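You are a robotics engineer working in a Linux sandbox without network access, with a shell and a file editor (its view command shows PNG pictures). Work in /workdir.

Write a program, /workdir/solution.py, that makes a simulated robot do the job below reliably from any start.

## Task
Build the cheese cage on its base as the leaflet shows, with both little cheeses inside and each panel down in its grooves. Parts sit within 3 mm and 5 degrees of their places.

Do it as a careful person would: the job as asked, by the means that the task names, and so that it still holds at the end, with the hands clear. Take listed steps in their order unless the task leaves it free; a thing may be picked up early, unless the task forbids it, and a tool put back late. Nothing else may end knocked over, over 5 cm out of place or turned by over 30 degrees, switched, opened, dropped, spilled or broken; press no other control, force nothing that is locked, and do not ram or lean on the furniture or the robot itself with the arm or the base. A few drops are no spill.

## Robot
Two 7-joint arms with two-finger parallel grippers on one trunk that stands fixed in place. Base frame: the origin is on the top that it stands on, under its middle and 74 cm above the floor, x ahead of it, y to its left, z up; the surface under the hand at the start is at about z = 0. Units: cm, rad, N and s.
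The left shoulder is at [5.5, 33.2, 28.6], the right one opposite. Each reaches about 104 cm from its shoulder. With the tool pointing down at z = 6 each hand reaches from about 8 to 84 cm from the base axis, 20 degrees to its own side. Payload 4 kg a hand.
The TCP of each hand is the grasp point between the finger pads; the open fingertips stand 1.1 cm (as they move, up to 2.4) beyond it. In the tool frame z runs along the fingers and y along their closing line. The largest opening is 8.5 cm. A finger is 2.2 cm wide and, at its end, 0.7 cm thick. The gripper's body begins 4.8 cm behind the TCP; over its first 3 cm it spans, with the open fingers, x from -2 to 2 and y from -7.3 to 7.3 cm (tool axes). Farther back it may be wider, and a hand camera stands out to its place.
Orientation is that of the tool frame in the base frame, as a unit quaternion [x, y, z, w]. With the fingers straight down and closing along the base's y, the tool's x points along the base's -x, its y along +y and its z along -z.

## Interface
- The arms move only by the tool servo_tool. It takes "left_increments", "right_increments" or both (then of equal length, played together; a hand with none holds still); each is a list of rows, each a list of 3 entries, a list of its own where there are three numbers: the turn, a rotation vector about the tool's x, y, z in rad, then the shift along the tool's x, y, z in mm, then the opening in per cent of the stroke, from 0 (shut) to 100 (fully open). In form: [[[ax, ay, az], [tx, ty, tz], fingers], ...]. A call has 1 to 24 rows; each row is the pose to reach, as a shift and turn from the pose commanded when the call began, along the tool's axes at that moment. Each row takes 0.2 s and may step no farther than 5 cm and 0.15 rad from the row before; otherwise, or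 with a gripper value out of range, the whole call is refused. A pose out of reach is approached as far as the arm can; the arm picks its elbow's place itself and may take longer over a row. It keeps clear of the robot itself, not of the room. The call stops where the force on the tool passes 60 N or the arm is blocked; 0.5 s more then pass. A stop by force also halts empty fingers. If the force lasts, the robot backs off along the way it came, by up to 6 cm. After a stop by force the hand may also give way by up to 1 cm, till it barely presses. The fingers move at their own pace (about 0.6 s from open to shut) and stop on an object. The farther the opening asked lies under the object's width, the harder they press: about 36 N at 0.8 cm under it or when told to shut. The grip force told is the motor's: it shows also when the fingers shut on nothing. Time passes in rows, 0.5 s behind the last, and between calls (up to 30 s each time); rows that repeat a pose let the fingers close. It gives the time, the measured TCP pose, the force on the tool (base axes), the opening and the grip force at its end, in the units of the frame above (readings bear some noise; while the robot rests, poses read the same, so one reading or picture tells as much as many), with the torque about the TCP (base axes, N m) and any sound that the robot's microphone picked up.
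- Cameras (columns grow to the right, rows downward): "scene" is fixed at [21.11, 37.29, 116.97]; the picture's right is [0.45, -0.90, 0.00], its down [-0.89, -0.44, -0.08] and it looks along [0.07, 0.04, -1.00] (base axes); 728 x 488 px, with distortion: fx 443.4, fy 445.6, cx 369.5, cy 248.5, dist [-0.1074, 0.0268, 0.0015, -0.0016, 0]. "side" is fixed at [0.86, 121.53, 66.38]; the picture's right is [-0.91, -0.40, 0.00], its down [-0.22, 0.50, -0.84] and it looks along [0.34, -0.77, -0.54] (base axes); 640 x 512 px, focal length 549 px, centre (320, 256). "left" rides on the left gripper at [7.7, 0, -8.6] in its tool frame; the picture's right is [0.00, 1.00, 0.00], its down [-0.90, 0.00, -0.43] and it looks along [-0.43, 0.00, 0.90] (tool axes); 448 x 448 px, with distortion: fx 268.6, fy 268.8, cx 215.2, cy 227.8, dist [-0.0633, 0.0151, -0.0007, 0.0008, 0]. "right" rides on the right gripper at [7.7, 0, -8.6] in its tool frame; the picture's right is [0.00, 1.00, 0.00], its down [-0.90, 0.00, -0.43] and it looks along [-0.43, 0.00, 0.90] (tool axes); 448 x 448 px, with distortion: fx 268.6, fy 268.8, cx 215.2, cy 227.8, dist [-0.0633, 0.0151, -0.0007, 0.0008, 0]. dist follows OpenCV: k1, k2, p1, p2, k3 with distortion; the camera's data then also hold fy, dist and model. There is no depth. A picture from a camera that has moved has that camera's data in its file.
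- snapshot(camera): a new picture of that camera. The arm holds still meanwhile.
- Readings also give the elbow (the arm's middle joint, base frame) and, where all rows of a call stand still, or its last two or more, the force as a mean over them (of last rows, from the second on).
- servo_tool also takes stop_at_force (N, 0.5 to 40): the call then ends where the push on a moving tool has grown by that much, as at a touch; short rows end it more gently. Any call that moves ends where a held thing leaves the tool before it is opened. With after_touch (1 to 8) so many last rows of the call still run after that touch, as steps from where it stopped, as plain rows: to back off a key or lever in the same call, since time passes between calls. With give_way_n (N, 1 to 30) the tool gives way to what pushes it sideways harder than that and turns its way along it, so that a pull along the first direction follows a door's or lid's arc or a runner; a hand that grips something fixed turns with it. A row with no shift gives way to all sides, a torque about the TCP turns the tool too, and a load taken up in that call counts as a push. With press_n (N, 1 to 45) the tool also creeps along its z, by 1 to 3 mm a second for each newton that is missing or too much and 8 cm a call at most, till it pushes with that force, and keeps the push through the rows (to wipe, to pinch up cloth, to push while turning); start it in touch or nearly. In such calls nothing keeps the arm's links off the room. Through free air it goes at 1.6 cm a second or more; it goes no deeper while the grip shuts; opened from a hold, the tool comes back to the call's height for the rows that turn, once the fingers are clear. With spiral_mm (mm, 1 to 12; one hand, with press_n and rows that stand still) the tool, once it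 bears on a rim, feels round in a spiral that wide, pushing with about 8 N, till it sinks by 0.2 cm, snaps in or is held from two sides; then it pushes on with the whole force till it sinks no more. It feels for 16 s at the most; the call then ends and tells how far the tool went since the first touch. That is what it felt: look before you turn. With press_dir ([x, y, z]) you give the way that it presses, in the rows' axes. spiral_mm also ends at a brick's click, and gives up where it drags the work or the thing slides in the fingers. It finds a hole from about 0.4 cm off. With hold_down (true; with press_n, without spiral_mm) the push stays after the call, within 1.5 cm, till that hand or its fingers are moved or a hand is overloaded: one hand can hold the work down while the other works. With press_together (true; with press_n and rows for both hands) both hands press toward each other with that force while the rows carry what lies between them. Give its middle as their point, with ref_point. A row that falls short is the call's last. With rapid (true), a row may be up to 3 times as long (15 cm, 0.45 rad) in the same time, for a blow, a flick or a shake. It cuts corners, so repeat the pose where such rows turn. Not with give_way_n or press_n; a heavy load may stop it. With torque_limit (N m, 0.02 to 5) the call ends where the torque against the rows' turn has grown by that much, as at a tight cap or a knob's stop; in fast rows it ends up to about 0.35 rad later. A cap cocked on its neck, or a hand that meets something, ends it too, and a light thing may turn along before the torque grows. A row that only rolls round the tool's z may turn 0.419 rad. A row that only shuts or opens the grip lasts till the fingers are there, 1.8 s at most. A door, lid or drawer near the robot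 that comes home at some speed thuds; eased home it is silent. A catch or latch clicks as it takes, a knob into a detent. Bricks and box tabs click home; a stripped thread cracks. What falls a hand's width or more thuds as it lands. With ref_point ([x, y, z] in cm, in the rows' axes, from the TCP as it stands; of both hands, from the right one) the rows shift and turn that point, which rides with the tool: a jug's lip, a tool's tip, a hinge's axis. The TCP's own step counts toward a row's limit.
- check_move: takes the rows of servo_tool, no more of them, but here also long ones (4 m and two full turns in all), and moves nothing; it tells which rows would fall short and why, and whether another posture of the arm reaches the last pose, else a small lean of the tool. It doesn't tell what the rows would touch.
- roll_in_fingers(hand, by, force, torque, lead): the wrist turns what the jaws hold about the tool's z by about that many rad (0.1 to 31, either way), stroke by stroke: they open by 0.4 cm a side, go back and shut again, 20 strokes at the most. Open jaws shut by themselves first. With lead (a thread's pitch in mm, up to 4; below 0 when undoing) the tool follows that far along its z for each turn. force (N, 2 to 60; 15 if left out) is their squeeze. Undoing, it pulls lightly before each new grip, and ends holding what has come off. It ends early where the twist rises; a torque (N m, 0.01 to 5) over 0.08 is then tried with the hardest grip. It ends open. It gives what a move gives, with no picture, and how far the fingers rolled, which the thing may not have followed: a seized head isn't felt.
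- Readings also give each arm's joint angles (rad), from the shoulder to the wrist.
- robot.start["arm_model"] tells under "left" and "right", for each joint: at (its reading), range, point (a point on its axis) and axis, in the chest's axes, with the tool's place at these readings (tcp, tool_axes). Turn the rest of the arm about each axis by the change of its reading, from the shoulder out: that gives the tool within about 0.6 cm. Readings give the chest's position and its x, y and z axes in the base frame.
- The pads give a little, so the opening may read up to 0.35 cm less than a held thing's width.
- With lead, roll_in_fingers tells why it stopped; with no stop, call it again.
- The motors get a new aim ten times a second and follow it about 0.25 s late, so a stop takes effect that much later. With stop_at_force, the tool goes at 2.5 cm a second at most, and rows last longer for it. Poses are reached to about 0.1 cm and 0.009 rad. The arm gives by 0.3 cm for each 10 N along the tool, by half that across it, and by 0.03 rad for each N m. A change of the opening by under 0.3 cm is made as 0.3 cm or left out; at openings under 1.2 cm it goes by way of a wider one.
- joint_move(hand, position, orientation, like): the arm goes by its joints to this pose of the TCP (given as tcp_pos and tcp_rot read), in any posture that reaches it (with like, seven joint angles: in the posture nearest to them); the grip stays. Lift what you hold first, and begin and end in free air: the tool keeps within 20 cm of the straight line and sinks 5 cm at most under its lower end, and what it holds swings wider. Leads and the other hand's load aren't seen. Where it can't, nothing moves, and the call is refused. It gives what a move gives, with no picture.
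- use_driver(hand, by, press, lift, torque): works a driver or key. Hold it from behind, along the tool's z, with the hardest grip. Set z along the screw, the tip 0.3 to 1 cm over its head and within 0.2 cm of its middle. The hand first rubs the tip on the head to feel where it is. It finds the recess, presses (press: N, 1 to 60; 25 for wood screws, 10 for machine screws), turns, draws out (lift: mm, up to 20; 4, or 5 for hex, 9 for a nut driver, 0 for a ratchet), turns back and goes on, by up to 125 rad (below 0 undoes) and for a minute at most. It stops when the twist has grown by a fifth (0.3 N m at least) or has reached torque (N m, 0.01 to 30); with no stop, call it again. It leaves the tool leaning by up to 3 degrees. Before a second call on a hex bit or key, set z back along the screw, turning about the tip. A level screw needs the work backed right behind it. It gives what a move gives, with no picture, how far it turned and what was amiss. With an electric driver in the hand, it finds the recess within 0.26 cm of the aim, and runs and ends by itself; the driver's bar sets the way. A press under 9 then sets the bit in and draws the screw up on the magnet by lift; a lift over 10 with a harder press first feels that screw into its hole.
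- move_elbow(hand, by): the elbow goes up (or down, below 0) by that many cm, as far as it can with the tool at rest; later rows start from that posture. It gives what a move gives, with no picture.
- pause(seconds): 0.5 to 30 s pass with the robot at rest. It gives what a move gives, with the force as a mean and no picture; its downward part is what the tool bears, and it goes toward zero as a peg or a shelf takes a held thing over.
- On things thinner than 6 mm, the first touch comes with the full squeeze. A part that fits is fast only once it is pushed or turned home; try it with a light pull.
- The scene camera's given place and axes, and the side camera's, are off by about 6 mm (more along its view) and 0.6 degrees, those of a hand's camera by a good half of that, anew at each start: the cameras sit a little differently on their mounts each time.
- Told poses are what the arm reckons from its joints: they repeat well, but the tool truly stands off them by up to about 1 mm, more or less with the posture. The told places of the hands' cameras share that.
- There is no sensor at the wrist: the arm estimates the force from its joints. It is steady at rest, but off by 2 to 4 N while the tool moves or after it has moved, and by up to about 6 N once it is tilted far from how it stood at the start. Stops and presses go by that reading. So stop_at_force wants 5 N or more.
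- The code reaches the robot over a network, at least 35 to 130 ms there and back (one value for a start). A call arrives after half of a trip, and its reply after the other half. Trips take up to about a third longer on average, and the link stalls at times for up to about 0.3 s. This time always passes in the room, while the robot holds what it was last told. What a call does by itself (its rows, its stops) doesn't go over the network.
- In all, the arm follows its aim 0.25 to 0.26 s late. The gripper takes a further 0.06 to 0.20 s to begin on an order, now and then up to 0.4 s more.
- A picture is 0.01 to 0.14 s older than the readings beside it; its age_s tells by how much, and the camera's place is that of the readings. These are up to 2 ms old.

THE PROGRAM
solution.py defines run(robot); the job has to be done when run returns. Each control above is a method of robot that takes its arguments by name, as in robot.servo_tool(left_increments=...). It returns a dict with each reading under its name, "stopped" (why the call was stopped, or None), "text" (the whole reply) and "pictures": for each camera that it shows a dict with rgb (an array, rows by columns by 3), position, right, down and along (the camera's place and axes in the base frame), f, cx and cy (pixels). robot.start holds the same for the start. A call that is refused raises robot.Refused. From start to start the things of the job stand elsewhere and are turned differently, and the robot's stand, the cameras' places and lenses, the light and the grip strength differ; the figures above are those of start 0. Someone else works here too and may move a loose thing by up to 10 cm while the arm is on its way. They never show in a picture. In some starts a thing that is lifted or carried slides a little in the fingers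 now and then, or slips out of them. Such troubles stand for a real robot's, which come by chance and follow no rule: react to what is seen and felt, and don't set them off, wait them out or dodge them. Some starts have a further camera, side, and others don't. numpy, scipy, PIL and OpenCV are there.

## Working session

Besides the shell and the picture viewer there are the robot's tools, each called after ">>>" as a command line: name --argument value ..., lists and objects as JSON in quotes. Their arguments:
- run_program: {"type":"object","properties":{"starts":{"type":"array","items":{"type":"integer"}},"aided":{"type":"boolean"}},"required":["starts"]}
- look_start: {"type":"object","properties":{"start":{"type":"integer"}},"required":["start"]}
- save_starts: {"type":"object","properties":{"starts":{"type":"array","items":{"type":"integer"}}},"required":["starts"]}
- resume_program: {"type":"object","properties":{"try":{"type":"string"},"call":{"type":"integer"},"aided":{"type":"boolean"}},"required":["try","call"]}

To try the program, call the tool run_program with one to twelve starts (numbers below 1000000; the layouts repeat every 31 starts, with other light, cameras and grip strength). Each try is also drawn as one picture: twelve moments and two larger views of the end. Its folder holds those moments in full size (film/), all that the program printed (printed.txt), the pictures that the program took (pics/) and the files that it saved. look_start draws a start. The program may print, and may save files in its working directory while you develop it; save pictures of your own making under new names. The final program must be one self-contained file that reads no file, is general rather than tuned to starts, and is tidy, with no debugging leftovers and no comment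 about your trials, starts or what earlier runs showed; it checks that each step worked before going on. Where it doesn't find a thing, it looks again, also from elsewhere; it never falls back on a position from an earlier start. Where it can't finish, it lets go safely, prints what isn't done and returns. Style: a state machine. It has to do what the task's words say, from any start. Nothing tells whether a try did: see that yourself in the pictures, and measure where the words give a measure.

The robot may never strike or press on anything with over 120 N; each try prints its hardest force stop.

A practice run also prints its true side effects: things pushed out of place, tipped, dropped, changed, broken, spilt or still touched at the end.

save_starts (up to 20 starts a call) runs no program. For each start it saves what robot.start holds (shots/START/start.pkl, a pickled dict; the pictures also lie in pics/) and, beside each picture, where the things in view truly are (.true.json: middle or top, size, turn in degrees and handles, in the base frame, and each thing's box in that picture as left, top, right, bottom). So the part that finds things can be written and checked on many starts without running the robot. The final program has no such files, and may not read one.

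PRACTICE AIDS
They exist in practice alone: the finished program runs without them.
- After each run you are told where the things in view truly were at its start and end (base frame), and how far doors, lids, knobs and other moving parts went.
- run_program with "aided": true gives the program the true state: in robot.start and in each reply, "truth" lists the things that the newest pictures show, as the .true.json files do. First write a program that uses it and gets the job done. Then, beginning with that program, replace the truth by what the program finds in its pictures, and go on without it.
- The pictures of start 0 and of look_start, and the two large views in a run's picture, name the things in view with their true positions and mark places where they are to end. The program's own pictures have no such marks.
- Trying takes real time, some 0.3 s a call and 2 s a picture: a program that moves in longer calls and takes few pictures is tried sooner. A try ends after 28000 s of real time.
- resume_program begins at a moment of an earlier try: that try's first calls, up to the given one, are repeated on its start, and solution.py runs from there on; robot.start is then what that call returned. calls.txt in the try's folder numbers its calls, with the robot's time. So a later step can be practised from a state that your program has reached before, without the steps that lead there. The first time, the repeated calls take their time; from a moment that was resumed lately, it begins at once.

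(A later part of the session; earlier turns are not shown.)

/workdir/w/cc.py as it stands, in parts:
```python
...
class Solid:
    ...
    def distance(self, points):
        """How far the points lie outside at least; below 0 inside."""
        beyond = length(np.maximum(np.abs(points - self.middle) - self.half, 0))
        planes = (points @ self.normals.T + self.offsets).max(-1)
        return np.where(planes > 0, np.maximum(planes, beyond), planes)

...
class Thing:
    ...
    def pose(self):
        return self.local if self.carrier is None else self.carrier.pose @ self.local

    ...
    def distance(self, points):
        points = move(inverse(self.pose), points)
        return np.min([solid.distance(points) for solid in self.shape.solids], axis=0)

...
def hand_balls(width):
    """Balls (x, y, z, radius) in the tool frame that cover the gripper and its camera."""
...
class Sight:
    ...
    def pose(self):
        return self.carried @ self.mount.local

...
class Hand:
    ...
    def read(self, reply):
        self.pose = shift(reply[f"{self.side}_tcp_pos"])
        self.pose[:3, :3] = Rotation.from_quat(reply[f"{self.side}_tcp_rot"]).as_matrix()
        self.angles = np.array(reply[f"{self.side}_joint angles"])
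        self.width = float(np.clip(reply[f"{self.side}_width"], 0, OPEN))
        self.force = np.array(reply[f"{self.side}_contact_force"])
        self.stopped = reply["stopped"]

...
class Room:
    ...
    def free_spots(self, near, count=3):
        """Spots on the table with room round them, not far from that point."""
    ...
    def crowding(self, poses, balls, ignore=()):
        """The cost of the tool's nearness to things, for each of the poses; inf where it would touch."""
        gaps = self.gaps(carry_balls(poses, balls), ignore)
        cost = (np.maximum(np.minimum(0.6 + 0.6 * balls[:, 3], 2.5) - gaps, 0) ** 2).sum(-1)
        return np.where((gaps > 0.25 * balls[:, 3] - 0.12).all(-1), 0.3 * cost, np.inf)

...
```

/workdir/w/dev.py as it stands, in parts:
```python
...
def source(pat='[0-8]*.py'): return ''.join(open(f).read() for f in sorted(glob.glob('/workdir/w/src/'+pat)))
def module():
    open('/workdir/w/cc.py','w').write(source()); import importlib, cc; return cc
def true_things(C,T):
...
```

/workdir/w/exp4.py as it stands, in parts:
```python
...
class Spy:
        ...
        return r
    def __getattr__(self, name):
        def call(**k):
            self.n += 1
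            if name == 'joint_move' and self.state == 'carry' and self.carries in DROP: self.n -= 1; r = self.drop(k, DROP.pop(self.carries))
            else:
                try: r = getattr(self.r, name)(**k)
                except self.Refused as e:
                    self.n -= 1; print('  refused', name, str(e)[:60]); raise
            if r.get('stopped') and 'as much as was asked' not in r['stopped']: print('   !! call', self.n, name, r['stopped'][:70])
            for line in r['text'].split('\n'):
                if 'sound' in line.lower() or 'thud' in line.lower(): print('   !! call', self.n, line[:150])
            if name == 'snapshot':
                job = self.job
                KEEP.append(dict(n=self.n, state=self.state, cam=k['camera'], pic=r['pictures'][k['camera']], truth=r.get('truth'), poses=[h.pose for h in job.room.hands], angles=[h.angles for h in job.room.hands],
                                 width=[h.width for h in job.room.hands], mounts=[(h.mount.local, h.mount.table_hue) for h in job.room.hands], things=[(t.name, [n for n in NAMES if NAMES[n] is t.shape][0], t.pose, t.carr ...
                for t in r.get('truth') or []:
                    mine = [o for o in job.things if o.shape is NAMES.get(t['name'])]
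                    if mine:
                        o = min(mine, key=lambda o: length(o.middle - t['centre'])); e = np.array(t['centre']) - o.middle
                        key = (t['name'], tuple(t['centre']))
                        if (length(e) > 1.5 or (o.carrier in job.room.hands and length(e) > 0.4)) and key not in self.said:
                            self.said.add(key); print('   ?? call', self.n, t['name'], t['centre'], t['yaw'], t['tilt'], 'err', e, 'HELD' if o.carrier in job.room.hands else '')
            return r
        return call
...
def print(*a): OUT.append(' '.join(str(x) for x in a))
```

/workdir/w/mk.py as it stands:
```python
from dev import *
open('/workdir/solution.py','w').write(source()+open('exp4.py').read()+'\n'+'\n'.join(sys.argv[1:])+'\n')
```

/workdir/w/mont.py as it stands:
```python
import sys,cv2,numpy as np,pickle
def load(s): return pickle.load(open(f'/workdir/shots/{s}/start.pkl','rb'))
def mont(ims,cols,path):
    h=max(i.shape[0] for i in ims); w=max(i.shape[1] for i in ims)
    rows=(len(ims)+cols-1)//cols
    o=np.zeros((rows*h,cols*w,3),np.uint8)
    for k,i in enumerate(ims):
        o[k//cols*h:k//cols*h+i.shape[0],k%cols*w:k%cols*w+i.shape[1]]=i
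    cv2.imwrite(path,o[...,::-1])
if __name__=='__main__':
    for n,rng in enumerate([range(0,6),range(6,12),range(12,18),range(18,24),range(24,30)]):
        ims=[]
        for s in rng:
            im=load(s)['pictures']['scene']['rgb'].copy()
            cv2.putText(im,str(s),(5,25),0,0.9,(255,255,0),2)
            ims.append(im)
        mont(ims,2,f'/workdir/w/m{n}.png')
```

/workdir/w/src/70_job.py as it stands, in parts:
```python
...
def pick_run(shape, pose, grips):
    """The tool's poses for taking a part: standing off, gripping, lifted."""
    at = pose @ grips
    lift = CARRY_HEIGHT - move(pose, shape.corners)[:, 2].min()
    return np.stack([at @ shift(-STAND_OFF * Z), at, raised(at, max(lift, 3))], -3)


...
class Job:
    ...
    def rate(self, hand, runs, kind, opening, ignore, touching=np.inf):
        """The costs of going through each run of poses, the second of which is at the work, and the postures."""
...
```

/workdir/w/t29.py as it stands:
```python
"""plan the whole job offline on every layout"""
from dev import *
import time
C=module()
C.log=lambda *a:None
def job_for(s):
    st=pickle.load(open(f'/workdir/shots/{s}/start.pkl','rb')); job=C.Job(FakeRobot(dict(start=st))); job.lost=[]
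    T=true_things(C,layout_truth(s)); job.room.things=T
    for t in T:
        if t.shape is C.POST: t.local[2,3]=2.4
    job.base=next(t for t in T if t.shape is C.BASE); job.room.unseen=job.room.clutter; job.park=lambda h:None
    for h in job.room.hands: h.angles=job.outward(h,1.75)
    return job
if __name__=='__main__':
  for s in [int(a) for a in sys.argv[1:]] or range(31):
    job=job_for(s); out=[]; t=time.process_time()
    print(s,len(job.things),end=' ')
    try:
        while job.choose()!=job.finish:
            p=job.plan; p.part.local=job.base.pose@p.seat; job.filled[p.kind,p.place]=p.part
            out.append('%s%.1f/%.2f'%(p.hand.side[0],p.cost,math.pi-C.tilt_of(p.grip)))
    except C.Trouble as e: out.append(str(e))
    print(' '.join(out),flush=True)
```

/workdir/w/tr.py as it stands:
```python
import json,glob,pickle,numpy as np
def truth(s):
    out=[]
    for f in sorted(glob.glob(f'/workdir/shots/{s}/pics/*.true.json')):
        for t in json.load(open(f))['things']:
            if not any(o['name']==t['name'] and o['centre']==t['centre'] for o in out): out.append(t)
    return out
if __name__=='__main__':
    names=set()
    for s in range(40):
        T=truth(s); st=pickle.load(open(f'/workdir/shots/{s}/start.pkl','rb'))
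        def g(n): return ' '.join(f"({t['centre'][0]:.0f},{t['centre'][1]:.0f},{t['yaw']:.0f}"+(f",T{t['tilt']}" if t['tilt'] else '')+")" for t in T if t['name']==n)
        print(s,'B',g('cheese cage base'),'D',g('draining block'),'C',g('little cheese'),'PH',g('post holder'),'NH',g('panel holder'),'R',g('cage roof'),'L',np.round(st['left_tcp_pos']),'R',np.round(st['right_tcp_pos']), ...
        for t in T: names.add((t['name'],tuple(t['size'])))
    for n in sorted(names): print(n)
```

```bash
cd /workdir/w; python3 - <<'EOF'
s=open('dev.py').read()
s=s.replace("open('/workdir/w/cc.py','w').write(source()); import importlib, cc; return cc","t='/workdir/w/cc%d.tmp'%os.getpid(); f=open(t,'w'); f.write(source()); f.close(); os.replace(t,'/workdir/w/cc.py'); import cc; return cc")
open('dev.py','w').write(s)
EOF
(python3 t37.py post 1 31 > o1.txt 2>&1 &  python3 t37.py post 3 31 > o2.txt 2>&1; wait); paste o1.txt o2.txt | expand -t 62
```

```text
26 [23. 61.  1.] gap 2.2 DETOUR left 0.8 cpu 5                27 [ 5. 58.  1.] gap 3.4 direct right 5.7 cpu 1
28 [22. 82.  1.] gap 3.6 direct left 3.8 cpu 1                20 [ 45. -35.   1.] gap 10.7 direct right 6.4 cpu 0
7 [37. -6.  1.] gap 0.8 NONE cpu 1                            3 [25. 64.  1.] gap 7.5 DETOUR left 0.8 cpu 5
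1 [11. -7.  1.] gap 5.3 direct right 4.1 cpu 0                17 [20. -8.  1.] gap 9.7 DETOUR right 0.8 cpu 4
3 [ 3. 64.  1.] gap 0.7 other left 1.0 cpu 1                  18 [23. 44.  1.] gap 0.4 DETOUR left 1.3 cpu 4
29 [35. 47.  1.] gap 0.1 DETOUR left 0.8 cpu 4                30 [23. -3.  1.] gap 2.4 direct right 4.7 cpu 1
11 [35. -2.  1.] gap 3.0 direct left 4.0 cpu 1                12 [30. 76.  1.] gap 3.4 direct left 4.0 cpu 1
17 [ 13. -14.   1.] gap 4.9 direct left 4.6 cpu 1             28 [ 5. 72.  1.] gap 1.5 DETOUR left 1.2 cpu 4
23 [ 27. -29.   1.] gap 6.1 direct right 5.2 cpu 0            10 [17. -6.  1.] gap 1.8 direct left 4.9 cpu 1
21 [17. 61.  1.] gap 0.9 direct left 3.8 cpu 0                29 [18. 61.  1.] gap 2.9 direct left 4.2 cpu 1
16 [31. 66.  1.] gap 6.2 direct left 4.2 cpu 1                23 [ 30. -11.   1.] gap 0.4 direct right 4.4 cpu 1
30 [ 28. -33.   1.] gap 10.8 direct right 4.5 cpu 1           0 [15. 44.  1.] gap 0.6 NONE cpu 1
20 [ 46. -26.   1.] gap 7.3 direct right 5.0 cpu 1            26 [35. 54.  1.] gap 1.9 direct left 3.3 cpu 1
24 [38. 56.  1.] gap 1.3 DETOUR left 0.8 cpu 5                15 [24. 72.  1.] gap 0.5 other left 0.8 cpu 2
15 [32. 51.  1.] gap 3.3 direct left 3.7 cpu 1                11 [24. -1.  1.] gap 2.6 DETOUR right 0.8 cpu 5
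2 [29. -8.  1.] gap 1.2 DETOUR left 1.2 cpu 3                 13 [ 6. 75.  1.] gap 2.1 direct left 4.6 cpu 1
25 [25. -4.  1.] gap 2.2 DETOUR left 0.8 cpu 5                8 [15. 56.  1.] gap 1.5 NONE cpu 1
12 [19. 67.  1.] gap 2.0 DETOUR left 0.8 cpu 5                9 [12. 82.  1.] gap 1.9 direct left 5.5 cpu 0
10 [ 46. -16.   1.] gap 1.3 NONE cpu 1                        6 [16. 45.  1.] gap 3.6 direct left 3.8 cpu 0
4 [13. -6.  1.] gap 2.3 DETOUR left 1.1 cpu 5                 1 [ 22. -24.   1.] gap 1.4 direct right 4.6 cpu 1
5 [ 34. -13.   1.] gap 0.4 direct right 5.9 cpu 1             2 [ 42. -20.   1.] gap 1.3 direct right 4.2 cpu 0
8 [25. 62.  1.] gap 1.4 DETOUR left 0.8 cpu 5                 25 [ 19. -23.   1.] gap 3.4 DETOUR left 0.8 cpu 4
0 [13. 46.  1.] gap 1.6 other left 1.2 cpu 1                  16 [31. 51.  1.] gap 0.9 direct left 7.0 cpu 1
9 [23. 59.  1.] gap 1.4 direct left 7.2 cpu 1                 14 [26. -6.  1.] gap 2.6 direct right 4.5 cpu 1
14 [31. -9.  1.] gap 1.1 DETOUR right 1.5 cpu 4               4 [19. -0.  1.] gap 2.1 direct right 4.4 cpu 1
18 [35. 53.  1.] gap 6.2 direct left 6.4 cpu 1                7 [ 32. -25.   1.] gap 7.3 DETOUR left 0.8 cpu 5
22 [32.  1.  1.] gap 3.7 direct left 2.9 cpu 1                22 [25. -1.  1.] gap 4.0 direct right 4.4 cpu 0
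13 [10. 66.  1.] gap 2.2 DETOUR left 0.8 cpu 5                5 [ 42. -21.   1.] gap 1.2 direct left 5.5 cpu 0
27 [12. 47.  1.] gap 0.5 direct left 5.4 cpu 1                21 [34. 69.  1.] gap 0.2 direct left 4.1 cpu 1
6 [14. 60.  1.] gap 1.2 direct left 3.1 cpu 1                 19 [31. 51.  1.] gap 4.8 DETOUR left 0.8 cpu 4
19 [11. 56.  1.] gap 2.1 DETOUR left 0.8 cpu 4                24 [33. 61.  1.] gap 1.3 DETOUR left 0.8 cpu 5
```

```bash
cd /workdir/w; cat >> t37.py <<'EOF'
    if r[:4] in ('NONE','othe') and os.environ.get('WHY'):
        print('    axis',pose[:3,2].round(2),'near',[(t.name,round(t.distance(pts).min(),1)) for t in others if t.distance(pts).min()<7],'spots',[x.round() for x in job.room.free_spots(job.base.middle)])
        for hand in job.room.hands:
            grips=np.vstack([e@kind.grips for e in kind.ends]); runs=C.pick_run(kind.shape,part.pose,grips)
            take,_=job.rate(hand,runs,kind,kind.width+kind.spare,[part]); cr=job.room.crowding(runs[:,1],C.hand_balls(kind.width+kind.spare),[part])
            print('    ',hand.side,'free at grip',np.isfinite(cr).sum(),'takes',np.isfinite(take).sum())
EOF
(WHY=1 python3 t37.py post 1 31 > o1.txt 2>&1 &  (WHY=1 python3 t37.py post 3 18; WHY=1 python3 t37.py block 2 7) > o2.txt 2>&1; wait); cat o1.txt o2.txt | grep -A3 "NONE\|other"
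```

```text
7 [37. -6.  1.] gap 0.8 NONE cpu 1
    axis [ 0.95 -0.3   0.  ] near [('cheese cage base', np.float64(0.8)), ('grooved post', np.float64(3.3)), ('grooved post', np.float64(2.5)), ('draining block', np.float64(6.0)), ('little cheese', np.float64(6.9)), ('post holder', np.float64(2.1))] spots [array([49., 24.,  0.]), array([ 49., -22.,   0.]), array([67., 18.,  0.])]
     left free at grip 0 takes 0
     right free at grip 0 takes 0
--
3 [ 3. 64.  1.] gap 0.7 other left 1.0 cpu 1
    axis [-0.21 -0.98  0.  ] near [('post holder', np.float64(0.7))] spots [array([51., 40.,  0.]), array([29., 64.,  0.]), array([49., 22.,  0.])]
     left free at grip 16 takes 0
     right free at grip 16 takes 0
--
10 [ 46. -16.   1.] gap 1.3 NONE cpu 1
    axis [ 0.98 -0.19  0.  ] near [('cheese cage base', np.float64(1.3)), ('grooved post', np.float64(4.5)), ('grooved post', np.float64(3.3)), ('draining block', np.float64(6.4))] spots [array([45., 16.,  0.]), array([ 41., -30.,   0.]), array([ 65., -20.,   0.])]
     left free at grip 0 takes 0
     right free at grip 0 takes 0
--
0 [13. 46.  1.] gap 1.6 other left 1.2 cpu 1
    axis [-0.25 -0.97  0.  ] near [('cheese cage base', np.float64(1.6)), ('grooved post', np.float64(4.9)), ('post holder', np.float64(2.4))] spots [array([51., 42.,  0.]), array([ 3., 60.,  0.]), array([51., 24.,  0.])]
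     left free at grip 19 takes 0
     right free at grip 19 takes 0
--
0 [15. 44.  1.] gap 0.6 NONE cpu 1
    axis [-0.08  1.    0.  ] near [('cheese cage base', np.float64(0.6)), ('grooved post', np.float64(1.9)), ('draining block', np.float64(4.7)), ('little cheese', np.float64(5.7)), ('post holder', np.float64(3.3))] spots [array([51., 42.,  0.]), array([ 3., 60.,  0.]), array([51., 24.,  0.])]
     left free at grip 0 takes 0
     right free at grip 0 takes 0
--
15 [24. 72.  1.] gap 0.5 other left 0.8 cpu 2
    axis [-1.    0.01  0.  ] near [('post holder', np.float64(0.5))] spots [array([61., 30.,  0.]), array([55., 12.,  0.]), array([75., 42.,  0.])]
     left free at grip 0 takes 0
     right free at grip 0 takes 0
--
8 [15. 56.  1.] gap 1.5 NONE cpu 1
    axis [-0.85 -0.52  0.  ] near [('cheese cage base', np.float64(3.1)), ('grooved post', np.float64(4.9)), ('post holder', np.float64(1.5))] spots [array([53., 46.,  0.]), array([29., 70.,  0.]), array([49., 26.,  0.])]
     left free at grip 8 takes 0
     right free at grip 8 takes 0
--
10 [14.  2.  1.] gap 0.9 NONE cpu 0
    axis [ 0. -0. -1.] near [('cage roof', np.float64(0.9))] spots [array([45., 16.,  0.]), array([ 43., -28.,   0.]), array([ 75., -20.,   0.])]
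     left free at grip 0 takes 0
     right free at grip 0 takes 0
--
22 [12. -2.  1.] gap 2.3 NONE cpu 0
    axis [-0. -0. -1.] near [('grooved post', np.float64(5.5)), ('grooved post', np.float64(4.6)), ('grooved post', np.float64(6.7)), ('cage roof', np.float64(5.8)), ('post holder', np.float64(2.3))] spots [array([43., 10.,  0.]), array([ 43., -34.,   0.]), array([ 61., -36.,   0.])]
     left free at grip 13 takes 2
     right free at grip 13 takes 0
```

```bash
cd /workdir/w; python3 - <<'EOF'
s=open('exp4.py').read()
s=s.replace("""    def __getattr__(self, name):
        def call(**k):
            self.n += 1
            if name == 'joint_move' and self.state == 'carry' and self.carries in DROP:""","""    def fumble(self, k, rows):
        h = self.job.hand; key = h.side + '_increments'; self.r.servo_tool(**{key: k[key][:rows]})
        for f in (min(100, 100 * (h.width + .4) / 8.5), 0): r = self.r.servo_tool(**{key: [[[0, 0, 0], [0, 0, 0], f]] * 4})
        self.n += 3; r['stopped'] = 'the held thing left the tool (injected)'
        return r
    def __getattr__(self, name):
        def call(**k):
            self.n += 1; self.k = self.__dict__.get('k', 0) + 1 if self.state == 'lift' else 0
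            if name == 'servo_tool' and self.k == 2 and isinstance(DROP.get(self.carries), int): self.n -= 1; r = self.fumble(k, DROP.pop(self.carries))
            elif name == 'joint_move' and self.state == 'carry' and self.carries in DROP:""")
open('exp4.py','w').write(s)
EOF
python3 mk.py 'DROPS={203:{4:2,7:(.5,0)},204:{1:(.6,0),6:3},205:{2:(.9,0),6:4,8:(.9,0)},206:{5:(.3,0),7:2},207:{1:3,5:(.8,0),8:5},208:{3:(1.,0),6:(.15,0)},209:{4:(.7,0),6:(1.,0)},210:{1:(1.,0),5:3,7:(.4,.05)}}'
```

```text
(no output)
```

>>> run_program --starts '[203,204,205,206,207,208,209,210]' --aided true

```text
start 203: the program ran to its end; ended at 1261 s after 642 calls; force stops 0; side effects: none; picture: runs/030_start203/film.png
truly, at the start (base frame, cm): cheese cage base middle [45.1, 1.0, 1.6], turned 4.0 degrees; grooved post middle [17.3, -23.0, 6.6], turned -8.0 degrees; grooved post middle [23.2, -23.8, 6.6], turned -8.0 degrees; grooved post middle [29.2, -24.7, 6.6], turned -8.0 degrees; grooved post middle [35.1, -25.6, 6.6], turned -8.0 degrees; draining block middle [18.8, -5.8, 0.9], turned 22.0 degrees; little cheese middle [82.1, 2.3, 1.1], turned 22.0 degrees; little cheese middle [96.3, -3.5, 1.1], turned -109.0 degrees; long gauze panel middle [73.2, -6.0, 5.6], turned 88.0 degrees; long gauze panel middle [68.8, -5.9, 5.6], turned 88.0 degrees; short gauze panel middle [64.4, -5.7, 5.6], turned 88.0 degrees; short gauze panel middle [60.0, -5.5, 5.6], turned 88.0 degrees; cage roof middle [19.7, 14.3, 2.7], turned -20.0 degrees; leaflet middle [58.9, 25.8, 13.3], turned 0.0 degrees; post holder middle [26.2, -24.3, 1.2], turned -8.0 degrees; panel holder middle [66.6, -5.8, 1.1], turned 88.0 degrees
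truly, at the end (base frame, cm): cheese cage base middle [45.1, 1.0, 1.6], turned 4.0 degrees; grooved post middle [53.0, -4.0, 6.8], turned 94.0 degrees; grooved post middle [38.0, -5.0, 6.8], turned 4.0 degrees; grooved post middle [37.3, 6.0, 6.8], turned -87.0 degrees; grooved post middle [52.2, 7.0, 6.8], turned -177.0 degrees; draining block middle [45.2, 1.1, 3.5], turned 4.0 degrees; little cheese middle [42.4, 0.8, 4.9], turned 40.0 degrees; little cheese middle [47.9, 1.1, 4.9], turned -56.0 degrees; long gauze panel middle [44.8, 6.4, 7.6], turned 4.0 degrees; long gauze panel middle [45.4, -4.4, 7.6], turned -176.0 degrees; short gauze panel middle [52.5, 1.4, 7.6], turned 94.0 degrees; short gauze panel middle [37.6, 0.4, 7.6], turned 94.0 degrees; cage roof middle [45.2, 1.0, 14.2], turned 4.0 degrees; leaflet middle [15.0, 58.1, 13.3], turned 180.0 degrees
placed 12 misses 0 cpu 153 | ?? call 87 little cheese [96.6, 5.9, 1.1] -110.0 0 err [0.33 9.34 0.06] | grasp: the cheese is not where it was | !! call 212 servo_tool the held thing left the tool (injected) | ?? call 213 grooved post [23.2, -23.9, 6.6] -9.0 0 err [-5.89  0.74  0.06] | lift: the post has left the fingers | DROPPED post | !! call 368 joint_move the held thing left the tool (injected) | carry: the left arm the held thing left the tool (injected) | DROPPED post | ?? call 375 grooved post [29.5, -9.1, 1.3] -140.0

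start 204: the program ran to its end; ended at 324 s after 154 calls; force stops 0; side effects: none; picture: runs/030_start204/film.png
truly, at the start (base frame, cm): cheese cage base middle [25.7, 32.6, 1.6], turned 168.0 degrees; grooved post middle [19.6, 66.6, 6.6], turned -104.0 degrees; grooved post middle [18.1, 60.8, 6.6], turned -104.0 degrees; grooved post middle [16.6, 55.0, 6.6], turned -104.0 degrees; grooved post middle [15.1, 49.2, 6.6], turned -104.0 degrees; draining block middle [34.2, 54.3, 0.9], turned 85.0 degrees; little cheese middle [37.3, 7.7, 1.1], turned -72.0 degrees; little cheese middle [37.4, -15.7, 1.1], turned 156.0 degrees; long gauze panel middle [22.3, 2.3, 5.6], turned 0.0 degrees; long gauze panel middle [22.3, 6.7, 5.6], turned 0.0 degrees; short gauze panel middle [22.4, 11.1, 5.6], turned 0.0 degrees; short gauze panel middle [22.4, 15.5, 5.6], turned 0.0 degrees; cage roof middle [55.2, 62.0, 2.7], turned -18.0 degrees; post holder middle [17.3, 57.9, 1.2], turned -104.0 degrees; panel holder middle [22.3, 8.9, 1.1], turned 0.0 degrees; small beech board middle [24.0, -9.0, 0.4], turned -90.0 degrees
truly, at the end (base frame, cm): cheese cage base middle [25.7, 32.6, 1.6], turned 168.0 degrees; grooved post middle [19.6, 66.6, 6.6], turned -104.0 degrees; grooved post middle [18.1, 60.8, 6.6], turned -104.0 degrees; grooved post middle [16.6, 55.0, 6.6], turned -104.0 degrees; grooved post middle [15.1, 49.2, 6.6], turned -104.0 degrees; draining block middle [29.9, 43.5, 0.9], turned -16.0 degrees; little cheese middle [37.3, 7.7, 1.1], turned -72.0 degrees; little cheese middle [37.4, -15.7, 1.1], turned 156.0 degrees; long gauze panel middle [22.3, 2.3, 5.6], turned 0.0 degrees; long gauze panel middle [22.3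, 6.7, 5.6], turned 0.0 degrees; short gauze panel middle [22.4, 11.1, 5.6], turned 0.0 degrees; short gauze panel middle [22.4, 15.5, 5.6], turned 0.0 degrees; cage roof middle [55.2, 62.0, 2.7], turned -18.0 degrees
placed 0 misses 0 cpu 69 | !! call 54 joint_move the held thing left the tool (injected) | carry: the left arm the held thing left the tool (injected) | DROPPED draining block | ?? call 124 draining block [29.9, 43.5, 0.9] -16.0 0 err [-1.17  5.27 -5.1 ] | choose: there is no way to put a draining block in place | choose: there is no way to put a draining block in place | choose: there is no way to put a draining block in place | choose: there is no way to put a draining block in place | choose: there is no way to put a d

start 205: the program ran to its end; ended at 932 s after 490 calls; force stops 0; side effects: none; picture: runs/030_start205/film.png
truly, at the start (base frame, cm): cheese cage base middle [26.5, 29.8, 1.6], turned -14.0 degrees; grooved post middle [22.8, 66.3, 6.6], turned -101.0 degrees; grooved post middle [21.7, 60.4, 6.6], turned -101.0 degrees; grooved post middle [20.6, 54.5, 6.6], turned -101.0 degrees; grooved post middle [19.5, 48.6, 6.6], turned -101.0 degrees; draining block middle [33.9, 63.5, 0.9], turned -99.0 degrees; little cheese middle [13.2, -9.3, 1.5], turned 12.0 degrees; little cheese middle [28.7, -15.1, 1.1], turned 67.0 degrees; long gauze panel middle [27.8, 1.9, 5.6], turned 0.0 degrees; long gauze panel middle [27.8, 6.3, 5.6], turned 0.0 degrees; short gauze panel middle [27.8, 10.7, 5.6], turned 0.0 degrees; short gauze panel middle [27.8, 15.1, 5.6], turned 0.0 degrees; cage roof middle [50.3, 58.5, 2.7], turned -112.0 degrees; panel holder middle [27.8, 8.5, 1.1], turned 0.0 degrees; leaflet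 middle [59.5, 16.8, 13.3], turned -70.0 degrees; post holder middle [21.1, 57.5, 1.2], turned -101.0 degrees
truly, at the end (base frame, cm): cheese cage base middle [26.5, 29.9, 1.6], turned -14.0 degrees; grooved post middle [20.6, 36.9, 6.8], turned -104.0 degrees; grooved post middle [11.9, 30.9, 1.3], turned 2.0 degrees; grooved post middle [32.5, 22.8, 6.8], turned 77.0 degrees; grooved post middle [35.1, 33.4, 6.8], turned 166.0 degrees; draining block middle [26.6, 29.9, 3.5], turned 166.0 degrees; little cheese middle [29.2, 29.2, 4.9], turned 43.0 degrees; little cheese middle [23.9, 30.6, 4.9], turned -127.0 degrees; long gauze panel middle [27.8, 1.9, 5.6], turned 0.0 degrees; long gauze panel middle [27.8, 6.3, 5.6], turned 0.0 degrees; short gauze panel middle [27.8, 10.7, 5.6], turned 0.0 degrees; short gauze panel middle [27.8, 15.1, 5.6], turned 0.0 degrees; cage roof middle [50.3, 58.5, 2.7], turned -112.0 degrees
placed 6 misses 0 cpu 142 | !! call 92 joint_move the held thing left the tool (injected) | carry: the left arm the held thing left the tool (injected) | DROPPED cheese | ?? call 99 little cheese [42.4, 19.3, 1.1] 171.0 180 err [29.35 28.48  0.05] | !! call 259 servo_tool the held thing left the tool (injected) | ?? call 260 grooved post [19.6, 48.7, 6.6] -101.0 0 err [ -2.08 -11.66   0.06] | lift: the post has left the fingers | DROPPED post | !! call 383 joint_move the held thing left the tool (injected) | carry: the lef

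start 206: the program ran to its end; ended at 855 s after 427 calls; force stops 0; side effects: none; picture: runs/030_start206/film.png
truly, at the start (base frame, cm): cheese cage base middle [44.2, 3.1, 1.6], turned -107.0 degrees; grooved post middle [18.4, -23.5, 6.6], turned 17.0 degrees; grooved post middle [24.1, -21.8, 6.6], turned 17.0 degrees; grooved post middle [29.9, -20.0, 6.6], turned 17.0 degrees; grooved post middle [35.6, -18.3, 6.6], turned 17.0 degrees; draining block middle [14.2, -6.4, 0.9], turned -32.0 degrees; little cheese middle [44.8, -27.2, 1.1], turned 67.0 degrees; little cheese middle [86.1, -1.0, 1.1], turned -136.0 degrees; long gauze panel middle [72.9, -17.0, 5.6], turned 89.0 degrees; long gauze panel middle [68.5, -17.0, 5.6], turned 89.0 degrees; short gauze panel middle [64.1, -16.9, 5.6], turned 89.0 degrees; short gauze panel middle [59.7, -16.9, 5.6], turned 89.0 degrees; cage roof middle [20.8, 10.4, 2.7], turned -5.0 degrees; leaflet middle [52.0, 31.7, 13.3], turned 1.0 degrees; panel holder middle [66.3, -16.9, 1.1], turned 89.0 degrees; post holder middle [27.0, -20.9, 1.2], turned 17.0 degrees
truly, at the end (base frame, cm): cheese cage base middle [44.2, 3.1, 1.6], turned -107.0 degrees; grooved post middle [47.2, -5.7, 6.8], turned 73.0 degrees; grooved post middle [51.6, 8.6, 6.8], turned 163.0 degrees; grooved post middle [36.7, -2.4, 6.8], turned -17.0 degrees; grooved post middle [35.7, -18.3, 6.6], turned 18.0 degrees; draining block middle [44.2, 3.0, 3.5], turned 72.0 degrees; little cheese middle [45.1, 5.8, 4.9], turned 125.0 degrees; little cheese middle [43.3, 0.4, 4.9], turned 160.0 degrees; long gauze panel middle [72.9, -17.0, 5.6], turned 89.0 degrees; long gauze panel middle [68.5, -17.0, 5.6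], turned 89.0 degrees; short gauze panel middle [64.1, -16.9, 5.6], turned 89.0 degrees; short gauze panel middle [59.7, -16.9, 5.6], turned 89.0 degrees; cage roof middle [20.8, 10.4, 2.7], turned -5.0 degrees; leaflet middle [15.0, 58.1, 13.3], turned 180.0 degrees
placed 6 misses 0 cpu 148 | !! call 174 joint_move the held thing left the tool (injected) | carry: the left arm the held thing left the tool (injected) | DROPPED post | ?? call 181 grooved post [19.1, -32.3, 1.3] 80.0 90 err [ -5.05 -10.54  -5.24] | !! call 268 servo_tool the held thing left the tool (injected) | ?? call 269 grooved post [35.7, -18.3, 6.6] 18.0 0 err [5.81 1.75 0.06] | lift: the post has left the fingers | DROPPED post | choose: there is no way to put a post in place | choose: there is no way to put a pos

start 207: the program ran to its end; ended at 862 s after 459 calls; force stops 0; side effects: none; picture: runs/030_start207/film.png
truly, at the start (base frame, cm): cheese cage base middle [28.6, 48.2, 1.6], turned -178.0 degrees; grooved post middle [5.6, 74.3, 6.6], turned -90.0 degrees; grooved post middle [5.6, 68.3, 6.6], turned -90.0 degrees; grooved post middle [5.6, 62.3, 6.6], turned -90.0 degrees; grooved post middle [5.7, 56.3, 6.6], turned -90.0 degrees; draining block middle [30.1, 78.2, 0.9], turned -92.0 degrees; little cheese middle [44.7, 40.3, 1.1], turned -132.0 degrees; little cheese middle [40.9, 27.1, 1.1], turned -121.0 degrees; long gauze panel middle [23.0, 20.5, 5.6], turned 2.0 degrees; long gauze panel middle [22.8, 24.9, 5.6], turned 2.0 degrees; short gauze panel middle [22.6, 29.3, 5.6], turned 2.0 degrees; short gauze panel middle [22.5, 33.7, 5.6], turned 2.0 degrees; cage roof middle [50.0, 72.5, 2.7], turned 178.0 degrees; oak stave middle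 [26.3, -14.3, 5.2], turned -90.0 degrees; oak stave middle [21.5, -14.3, 5.2], turned -90.0 degrees; oak stave middle [26.3, -19.5, 5.2], turned -90.0 degrees
truly, at the end (base frame, cm): cheese cage base middle [28.6, 48.2, 1.6], turned -178.0 degrees; grooved post middle [20.9, 53.3, 6.8], turned -87.0 degrees; grooved post middle [35.8, 54.0, 6.8], turned -177.0 degrees; grooved post middle [36.3, 43.0, 6.8], turned 92.0 degrees; grooved post middle [5.7, 56.3, 6.6], turned -90.0 degrees; draining block middle [28.7, 48.2, 3.5], turned 3.0 degrees; little cheese middle [31.5, 48.3, 4.9], turned 110.0 degrees; little cheese middle [25.8, 48.1, 4.9], turned -134.0 degrees; long gauze panel middle [23.0, 20.5, 5.6], turned 2.0 degrees; long gauze panel middle [22.8, 24.9, 5.6], turned 2.0 degrees; short gauze panel middle [22.6, 29.3, 5.6], turned 2.0 degrees; short gauze panel middle [22.5, 33.7, 5.6], turned 2.0 degrees; cage roof middle [50.0, 72.5, 2.7], turned 178.0 degrees; post holder middle [5.6, 65.3, 1.2], turned -90.0 degrees
placed 6 misses 0 cpu 135 | !! call 53 servo_tool the held thing left the tool (injected) | lift: the draining block has left the fingers | DROPPED draining block | !! call 205 joint_move the held thing left the tool (injected) | carry: the left arm the held thing left the tool (injected) | DROPPED post | ?? call 211 grooved post [31.0, 59.2, 5.9] -155.0 0 err [25.33  2.85 -0.64] | !! call 314 servo_tool the held thing left the tool (injected) | lift: the post has left the fingers | DROPPED post | inspect: the post is not

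start 208: the program ran to its end; ended at 1061 s after 569 calls; force stops 0; side effects: none; picture: runs/030_start208/film.png
truly, at the start (base frame, cm): cheese cage base middle [44.0, -11.7, 1.6], turned -2.0 degrees; grooved post middle [6.4, -13.5, 6.6], turned -6.0 degrees; grooved post middle [12.4, -14.1, 6.6], turned -6.0 degrees; grooved post middle [18.3, -14.8, 6.6], turned -6.0 degrees; grooved post middle [24.3, -15.4, 6.6], turned -6.0 degrees; draining block middle [13.8, -2.7, 0.9], turned 172.0 degrees; little cheese middle [89.3, -21.0, 1.1], turned 50.0 degrees; little cheese middle [70.6, -22.8, 1.1], turned -17.0 degrees; long gauze panel middle [72.8, -3.7, 5.6], turned 100.0 degrees; long gauze panel middle [68.4, -4.5, 5.6], turned 100.0 degrees; short gauze panel middle [64.1, -5.2, 5.6], turned 100.0 degrees; short gauze panel middle [59.7, -5.9, 5.6], turned 100.0 degrees; cage roof middle [19.9, 17.4, 2.7], turned -9.0 degrees; leaflet middle [57.4, 27.9, 13.3], turned 9.0 degrees; panel holder middle [66.2, -4.8, 1.1], turned 100.0 degrees; post holder middle [15.4, -14.4, 1.2], turned -6.0 degrees
truly, at the end (base frame, cm): cheese cage base middle [44.0, -11.7, 1.6], turned -2.0 degrees; grooved post middle [51.3, -17.5, 6.8], turned 88.0 degrees; grooved post middle [51.6, -6.5, 6.8], turned 178.0 degrees; grooved post middle [36.7, -6.0, 6.8], turned -92.0 degrees; grooved post middle [36.3, -16.9, 6.8], turned -2.0 degrees; draining block middle [43.9, -11.8, 3.5], turned 178.0 degrees; little cheese middle [41.2, -11.6, 4.9], turned 173.0 degrees; little cheese middle [46.9, -11.9, 4.9], turned -34.0 degrees; long gauze panel middle [43.8, -17.2, 7.6], turned 178.0 degrees; long gauze panel middle [44.2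, -6.3, 7.6], turned 178.0 degrees; short gauze panel middle [36.5, -11.5, 7.6], turned 88.0 degrees; short gauze panel middle [51.4, -12.0, 7.6], turned 88.0 degrees; cage roof middle [44.0, -11.8, 14.2], turned 178.0 degrees; leaflet middle [15.0, 58.1, 13.3], turned 180.0 degrees
placed 12 misses 0 cpu 138 | ?? call 109 little cheese [89.8, -26.1, 1.1] 50.0 0 err [ 0.38 -4.99  0.05] | !! call 126 joint_move the held thing left the tool (injected) | carry: the right arm the held thing left the tool (injected) | DROPPED cheese | ?? call 134 little cheese [67.5, -16.3, 1.1] 114.0 0 err [20.58 -4.47 -3.8 ] | !! call 237 joint_move the held thing left the tool (injected) | carry: the right arm the held thing left the tool (injected) | DROPPED post | ?? call 243 grooved post [20.7, -13.0, 8.3] -18.0 0 err

start 209: the program ran to its end; ended at 645 s after 312 calls; force stops 0; side effects: none; picture: runs/030_start209/film.png
truly, at the start (base frame, cm): cheese cage base middle [44.6, -14.3, 1.6], turned -82.0 degrees; grooved post middle [10.1, -22.2, 6.6], turned 22.0 degrees; grooved post middle [15.6, -19.9, 6.6], turned 22.0 degrees; grooved post middle [21.2, -17.6, 6.6], turned 22.0 degrees; grooved post middle [26.7, -15.3, 6.6], turned 22.0 degrees; draining block middle [26.6, -3.1, 0.9], turned 5.0 degrees; little cheese middle [85.7, -24.7, 1.1], turned 84.0 degrees; little cheese middle [74.6, -2.0, 1.1], turned -84.0 degrees; long gauze panel middle [71.2, -17.4, 5.6], turned 87.0 degrees; long gauze panel middle [66.8, -17.2, 5.6], turned 87.0 degrees; short gauze panel middle [62.4, -17.0, 5.6], turned 87.0 degrees; short gauze panel middle [58.0, -16.8, 5.6], turned 87.0 degrees; cage roof middle [24.4, 16.3, 2.7], turned 25.0 degrees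; leaflet middle [64.0, 15.4, 13.3], turned 8.0 degrees; panel holder middle [64.6, -17.1, 1.1], turned 87.0 degrees; post holder middle [18.4, -18.7, 1.2], turned 22.0 degrees
truly, at the end (base frame, cm): cheese cage base middle [44.6, -14.3, 1.6], turned -82.0 degrees; grooved post middle [10.1, -22.2, 6.6], turned 22.0 degrees; grooved post middle [15.6, -19.9, 6.6], turned 22.0 degrees; grooved post middle [21.2, -17.6, 6.6], turned 22.0 degrees; grooved post middle [26.7, -15.3, 6.6], turned 22.0 degrees; draining block middle [44.7, -14.2, 3.5], turned -82.0 degrees; little cheese middle [60.2, -18.5, 4.3], turned 79.0 degrees; little cheese middle [44.3, -11.5, 4.9], turned -67.0 degrees; long gauze panel middle [71.2, -17.4, 5.6], turned 87.0 degrees; long gauze panel middle [66.8, -17.2, 5.6], turned 87.0 degrees; short gauze panel middle [62.9, -17.1, 5.6], turned 87.0 degrees; short gauze panel middle [57.5, -16.8, 5.5], turned 87.0 degrees; cage roof middle [24.4, 16.3, 2.7], turned 25.0 degrees; leaflet middle [15.0, 58.1, 13.3], turned 180.0 degrees
placed 2 misses 0 cpu 120 | !! call 87 joint_move stopped (right hand): the held thing left the tool; the commanded pose | !! call 87 heard: thud | carry: the right arm stopped (right hand): the held thing left the tool; the commanded pose is now t | DROPPED cheese | ?? call 94 little cheese [60.8, -4.7, 1.1] -90.0 0 err [-24.61  20.12   0.05] | !! call 192 joint_move the held thing left the tool (injected) | carry: the right arm the held thing left the tool (injected) | DROPPED cheese | ?? call 200 little cheese [60.2, -1

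start 210: the program ran to its end; ended at 1945 s after 921 calls; force stops 0; side effects: none; picture: runs/030_start210/film.png
truly, at the start (base frame, cm): cheese cage base middle [33.7, 41.0, 1.6], turned -99.0 degrees; grooved post middle [10.4, 74.5, 6.6], turned -54.0 degrees; grooved post middle [13.9, 69.7, 6.6], turned -54.0 degrees; grooved post middle [17.5, 64.9, 6.6], turned -54.0 degrees; grooved post middle [21.1, 60.0, 6.6], turned -54.0 degrees; draining block middle [32.8, 69.2, 0.9], turned -71.0 degrees; little cheese middle [13.0, 7.8, 1.9], turned -154.0 degrees; little cheese middle [32.0, 3.6, 1.1], turned -93.0 degrees; long gauze panel middle [32.2, 12.6, 5.6], turned 5.0 degrees; long gauze panel middle [31.9, 17.0, 5.6], turned 5.0 degrees; short gauze panel middle [31.5, 21.4, 5.6], turned 5.0 degrees; short gauze panel middle [31.1, 25.8, 5.6], turned 5.0 degrees; cage roof middle [64.0, 60.0, 2.7], turned -91.0 degrees; oak stave middle [31.3, -19.3, 5.2], turned -90.0 degrees; oak stave middle [26.5, -19.3, 5.2], turned -90.0 degrees; panel holder middle [31.7, 19.2, 1.1], turned 5.0 degrees
truly, at the end (base frame, cm): cheese cage base middle [33.7, 40.9, 1.6], turned -99.0 degrees; grooved post middle [10.3, 74.6, 6.6], turned -55.0 degrees; grooved post middle [27.1, 34.4, 6.8], turned -9.0 degrees; grooved post middle [21.9, 51.0, 1.3], turned -62.0 degrees; grooved post middle [29.5, 49.2, 6.8], turned -99.0 degrees; draining block middle [33.7, 40.9, 3.5], turned -100.0 degrees; little cheese middle [34.3, 43.8, 4.9], turned -104.0 degrees; little cheese middle [33.3, 38.1, 4.9], turned -58.0 degrees; long gauze panel middle [32.2, 12.6, 5.6], turned 5.0 degrees; long gauze panel middle [31.9, 17.0, 5.6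], turned 5.0 degrees; short gauze panel middle [31.5, 21.4, 5.6], turned 5.0 degrees; short gauze panel middle [31.1, 25.8, 5.6], turned 5.0 degrees; cage roof middle [64.0, 60.0, 2.7], turned -91.0 degrees
placed 5 misses 0 cpu 450 | !! call 54 joint_move the held thing left the tool (injected) | carry: the left arm the held thing left the tool (injected) | DROPPED draining block | ?? call 125 draining block [33.7, 40.9, 3.5] -100.0 0 err [ 0.02 -0.22 -2.5 ] | !! call 238 servo_tool the held thing left the tool (injected) | ?? call 239 grooved post [10.3, 74.5, 6.6] -55.0 0 err [-3.55  4.77  0.06] | lift: the post has left the fingers | DROPPED post | inspect: the post is not where it was | inspect: the post is not where it
```

```bash
cd /workdir/w; wc -l src/*.py; cat lg.sh; cat mk.py; ls ../runs | tail -20
```

```text
   216 src/10_geometry.py
    11 src/15_log.py
    75 src/20_shapes.py
   157 src/30_arm.py
   300 src/40_vision.py
   400 src/50_finding.py
   280 src/60_hand.py
   715 src/70_job.py
  2154 total
#!/bin/bash
# lg.sh RUN FROM_CALL TO_CALL
awk -v a=${2:-0} -v b=${3:-9999} '/^\[/{c=$NF} c>=a && c<=b && !/options/ {sub(/^ +/," "); sub(/ call /," "); printf "%s%s", (substr($0,1,1)=="[" && $0 !~ /^\[(release|verify|lift|grasp|insert)/) ? "\n" : " ", substr($0,1,150)} END{print ""}' /workdir/runs/$1/log.txt
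from dev import *
open('/workdir/solution.py','w').write(source()+open('exp4.py').read()+'\n'+'\n'.join(sys.argv[1:])+'\n')
027_start152
027_start153
027_start154
027_start155
027_start157
027_start159
027_start160
028_start200
028_start201
028_start202
029_start201
029_start202
030_start203
030_start204
030_start205
030_start206
030_start207
030_start208
030_start209
030_start210
```

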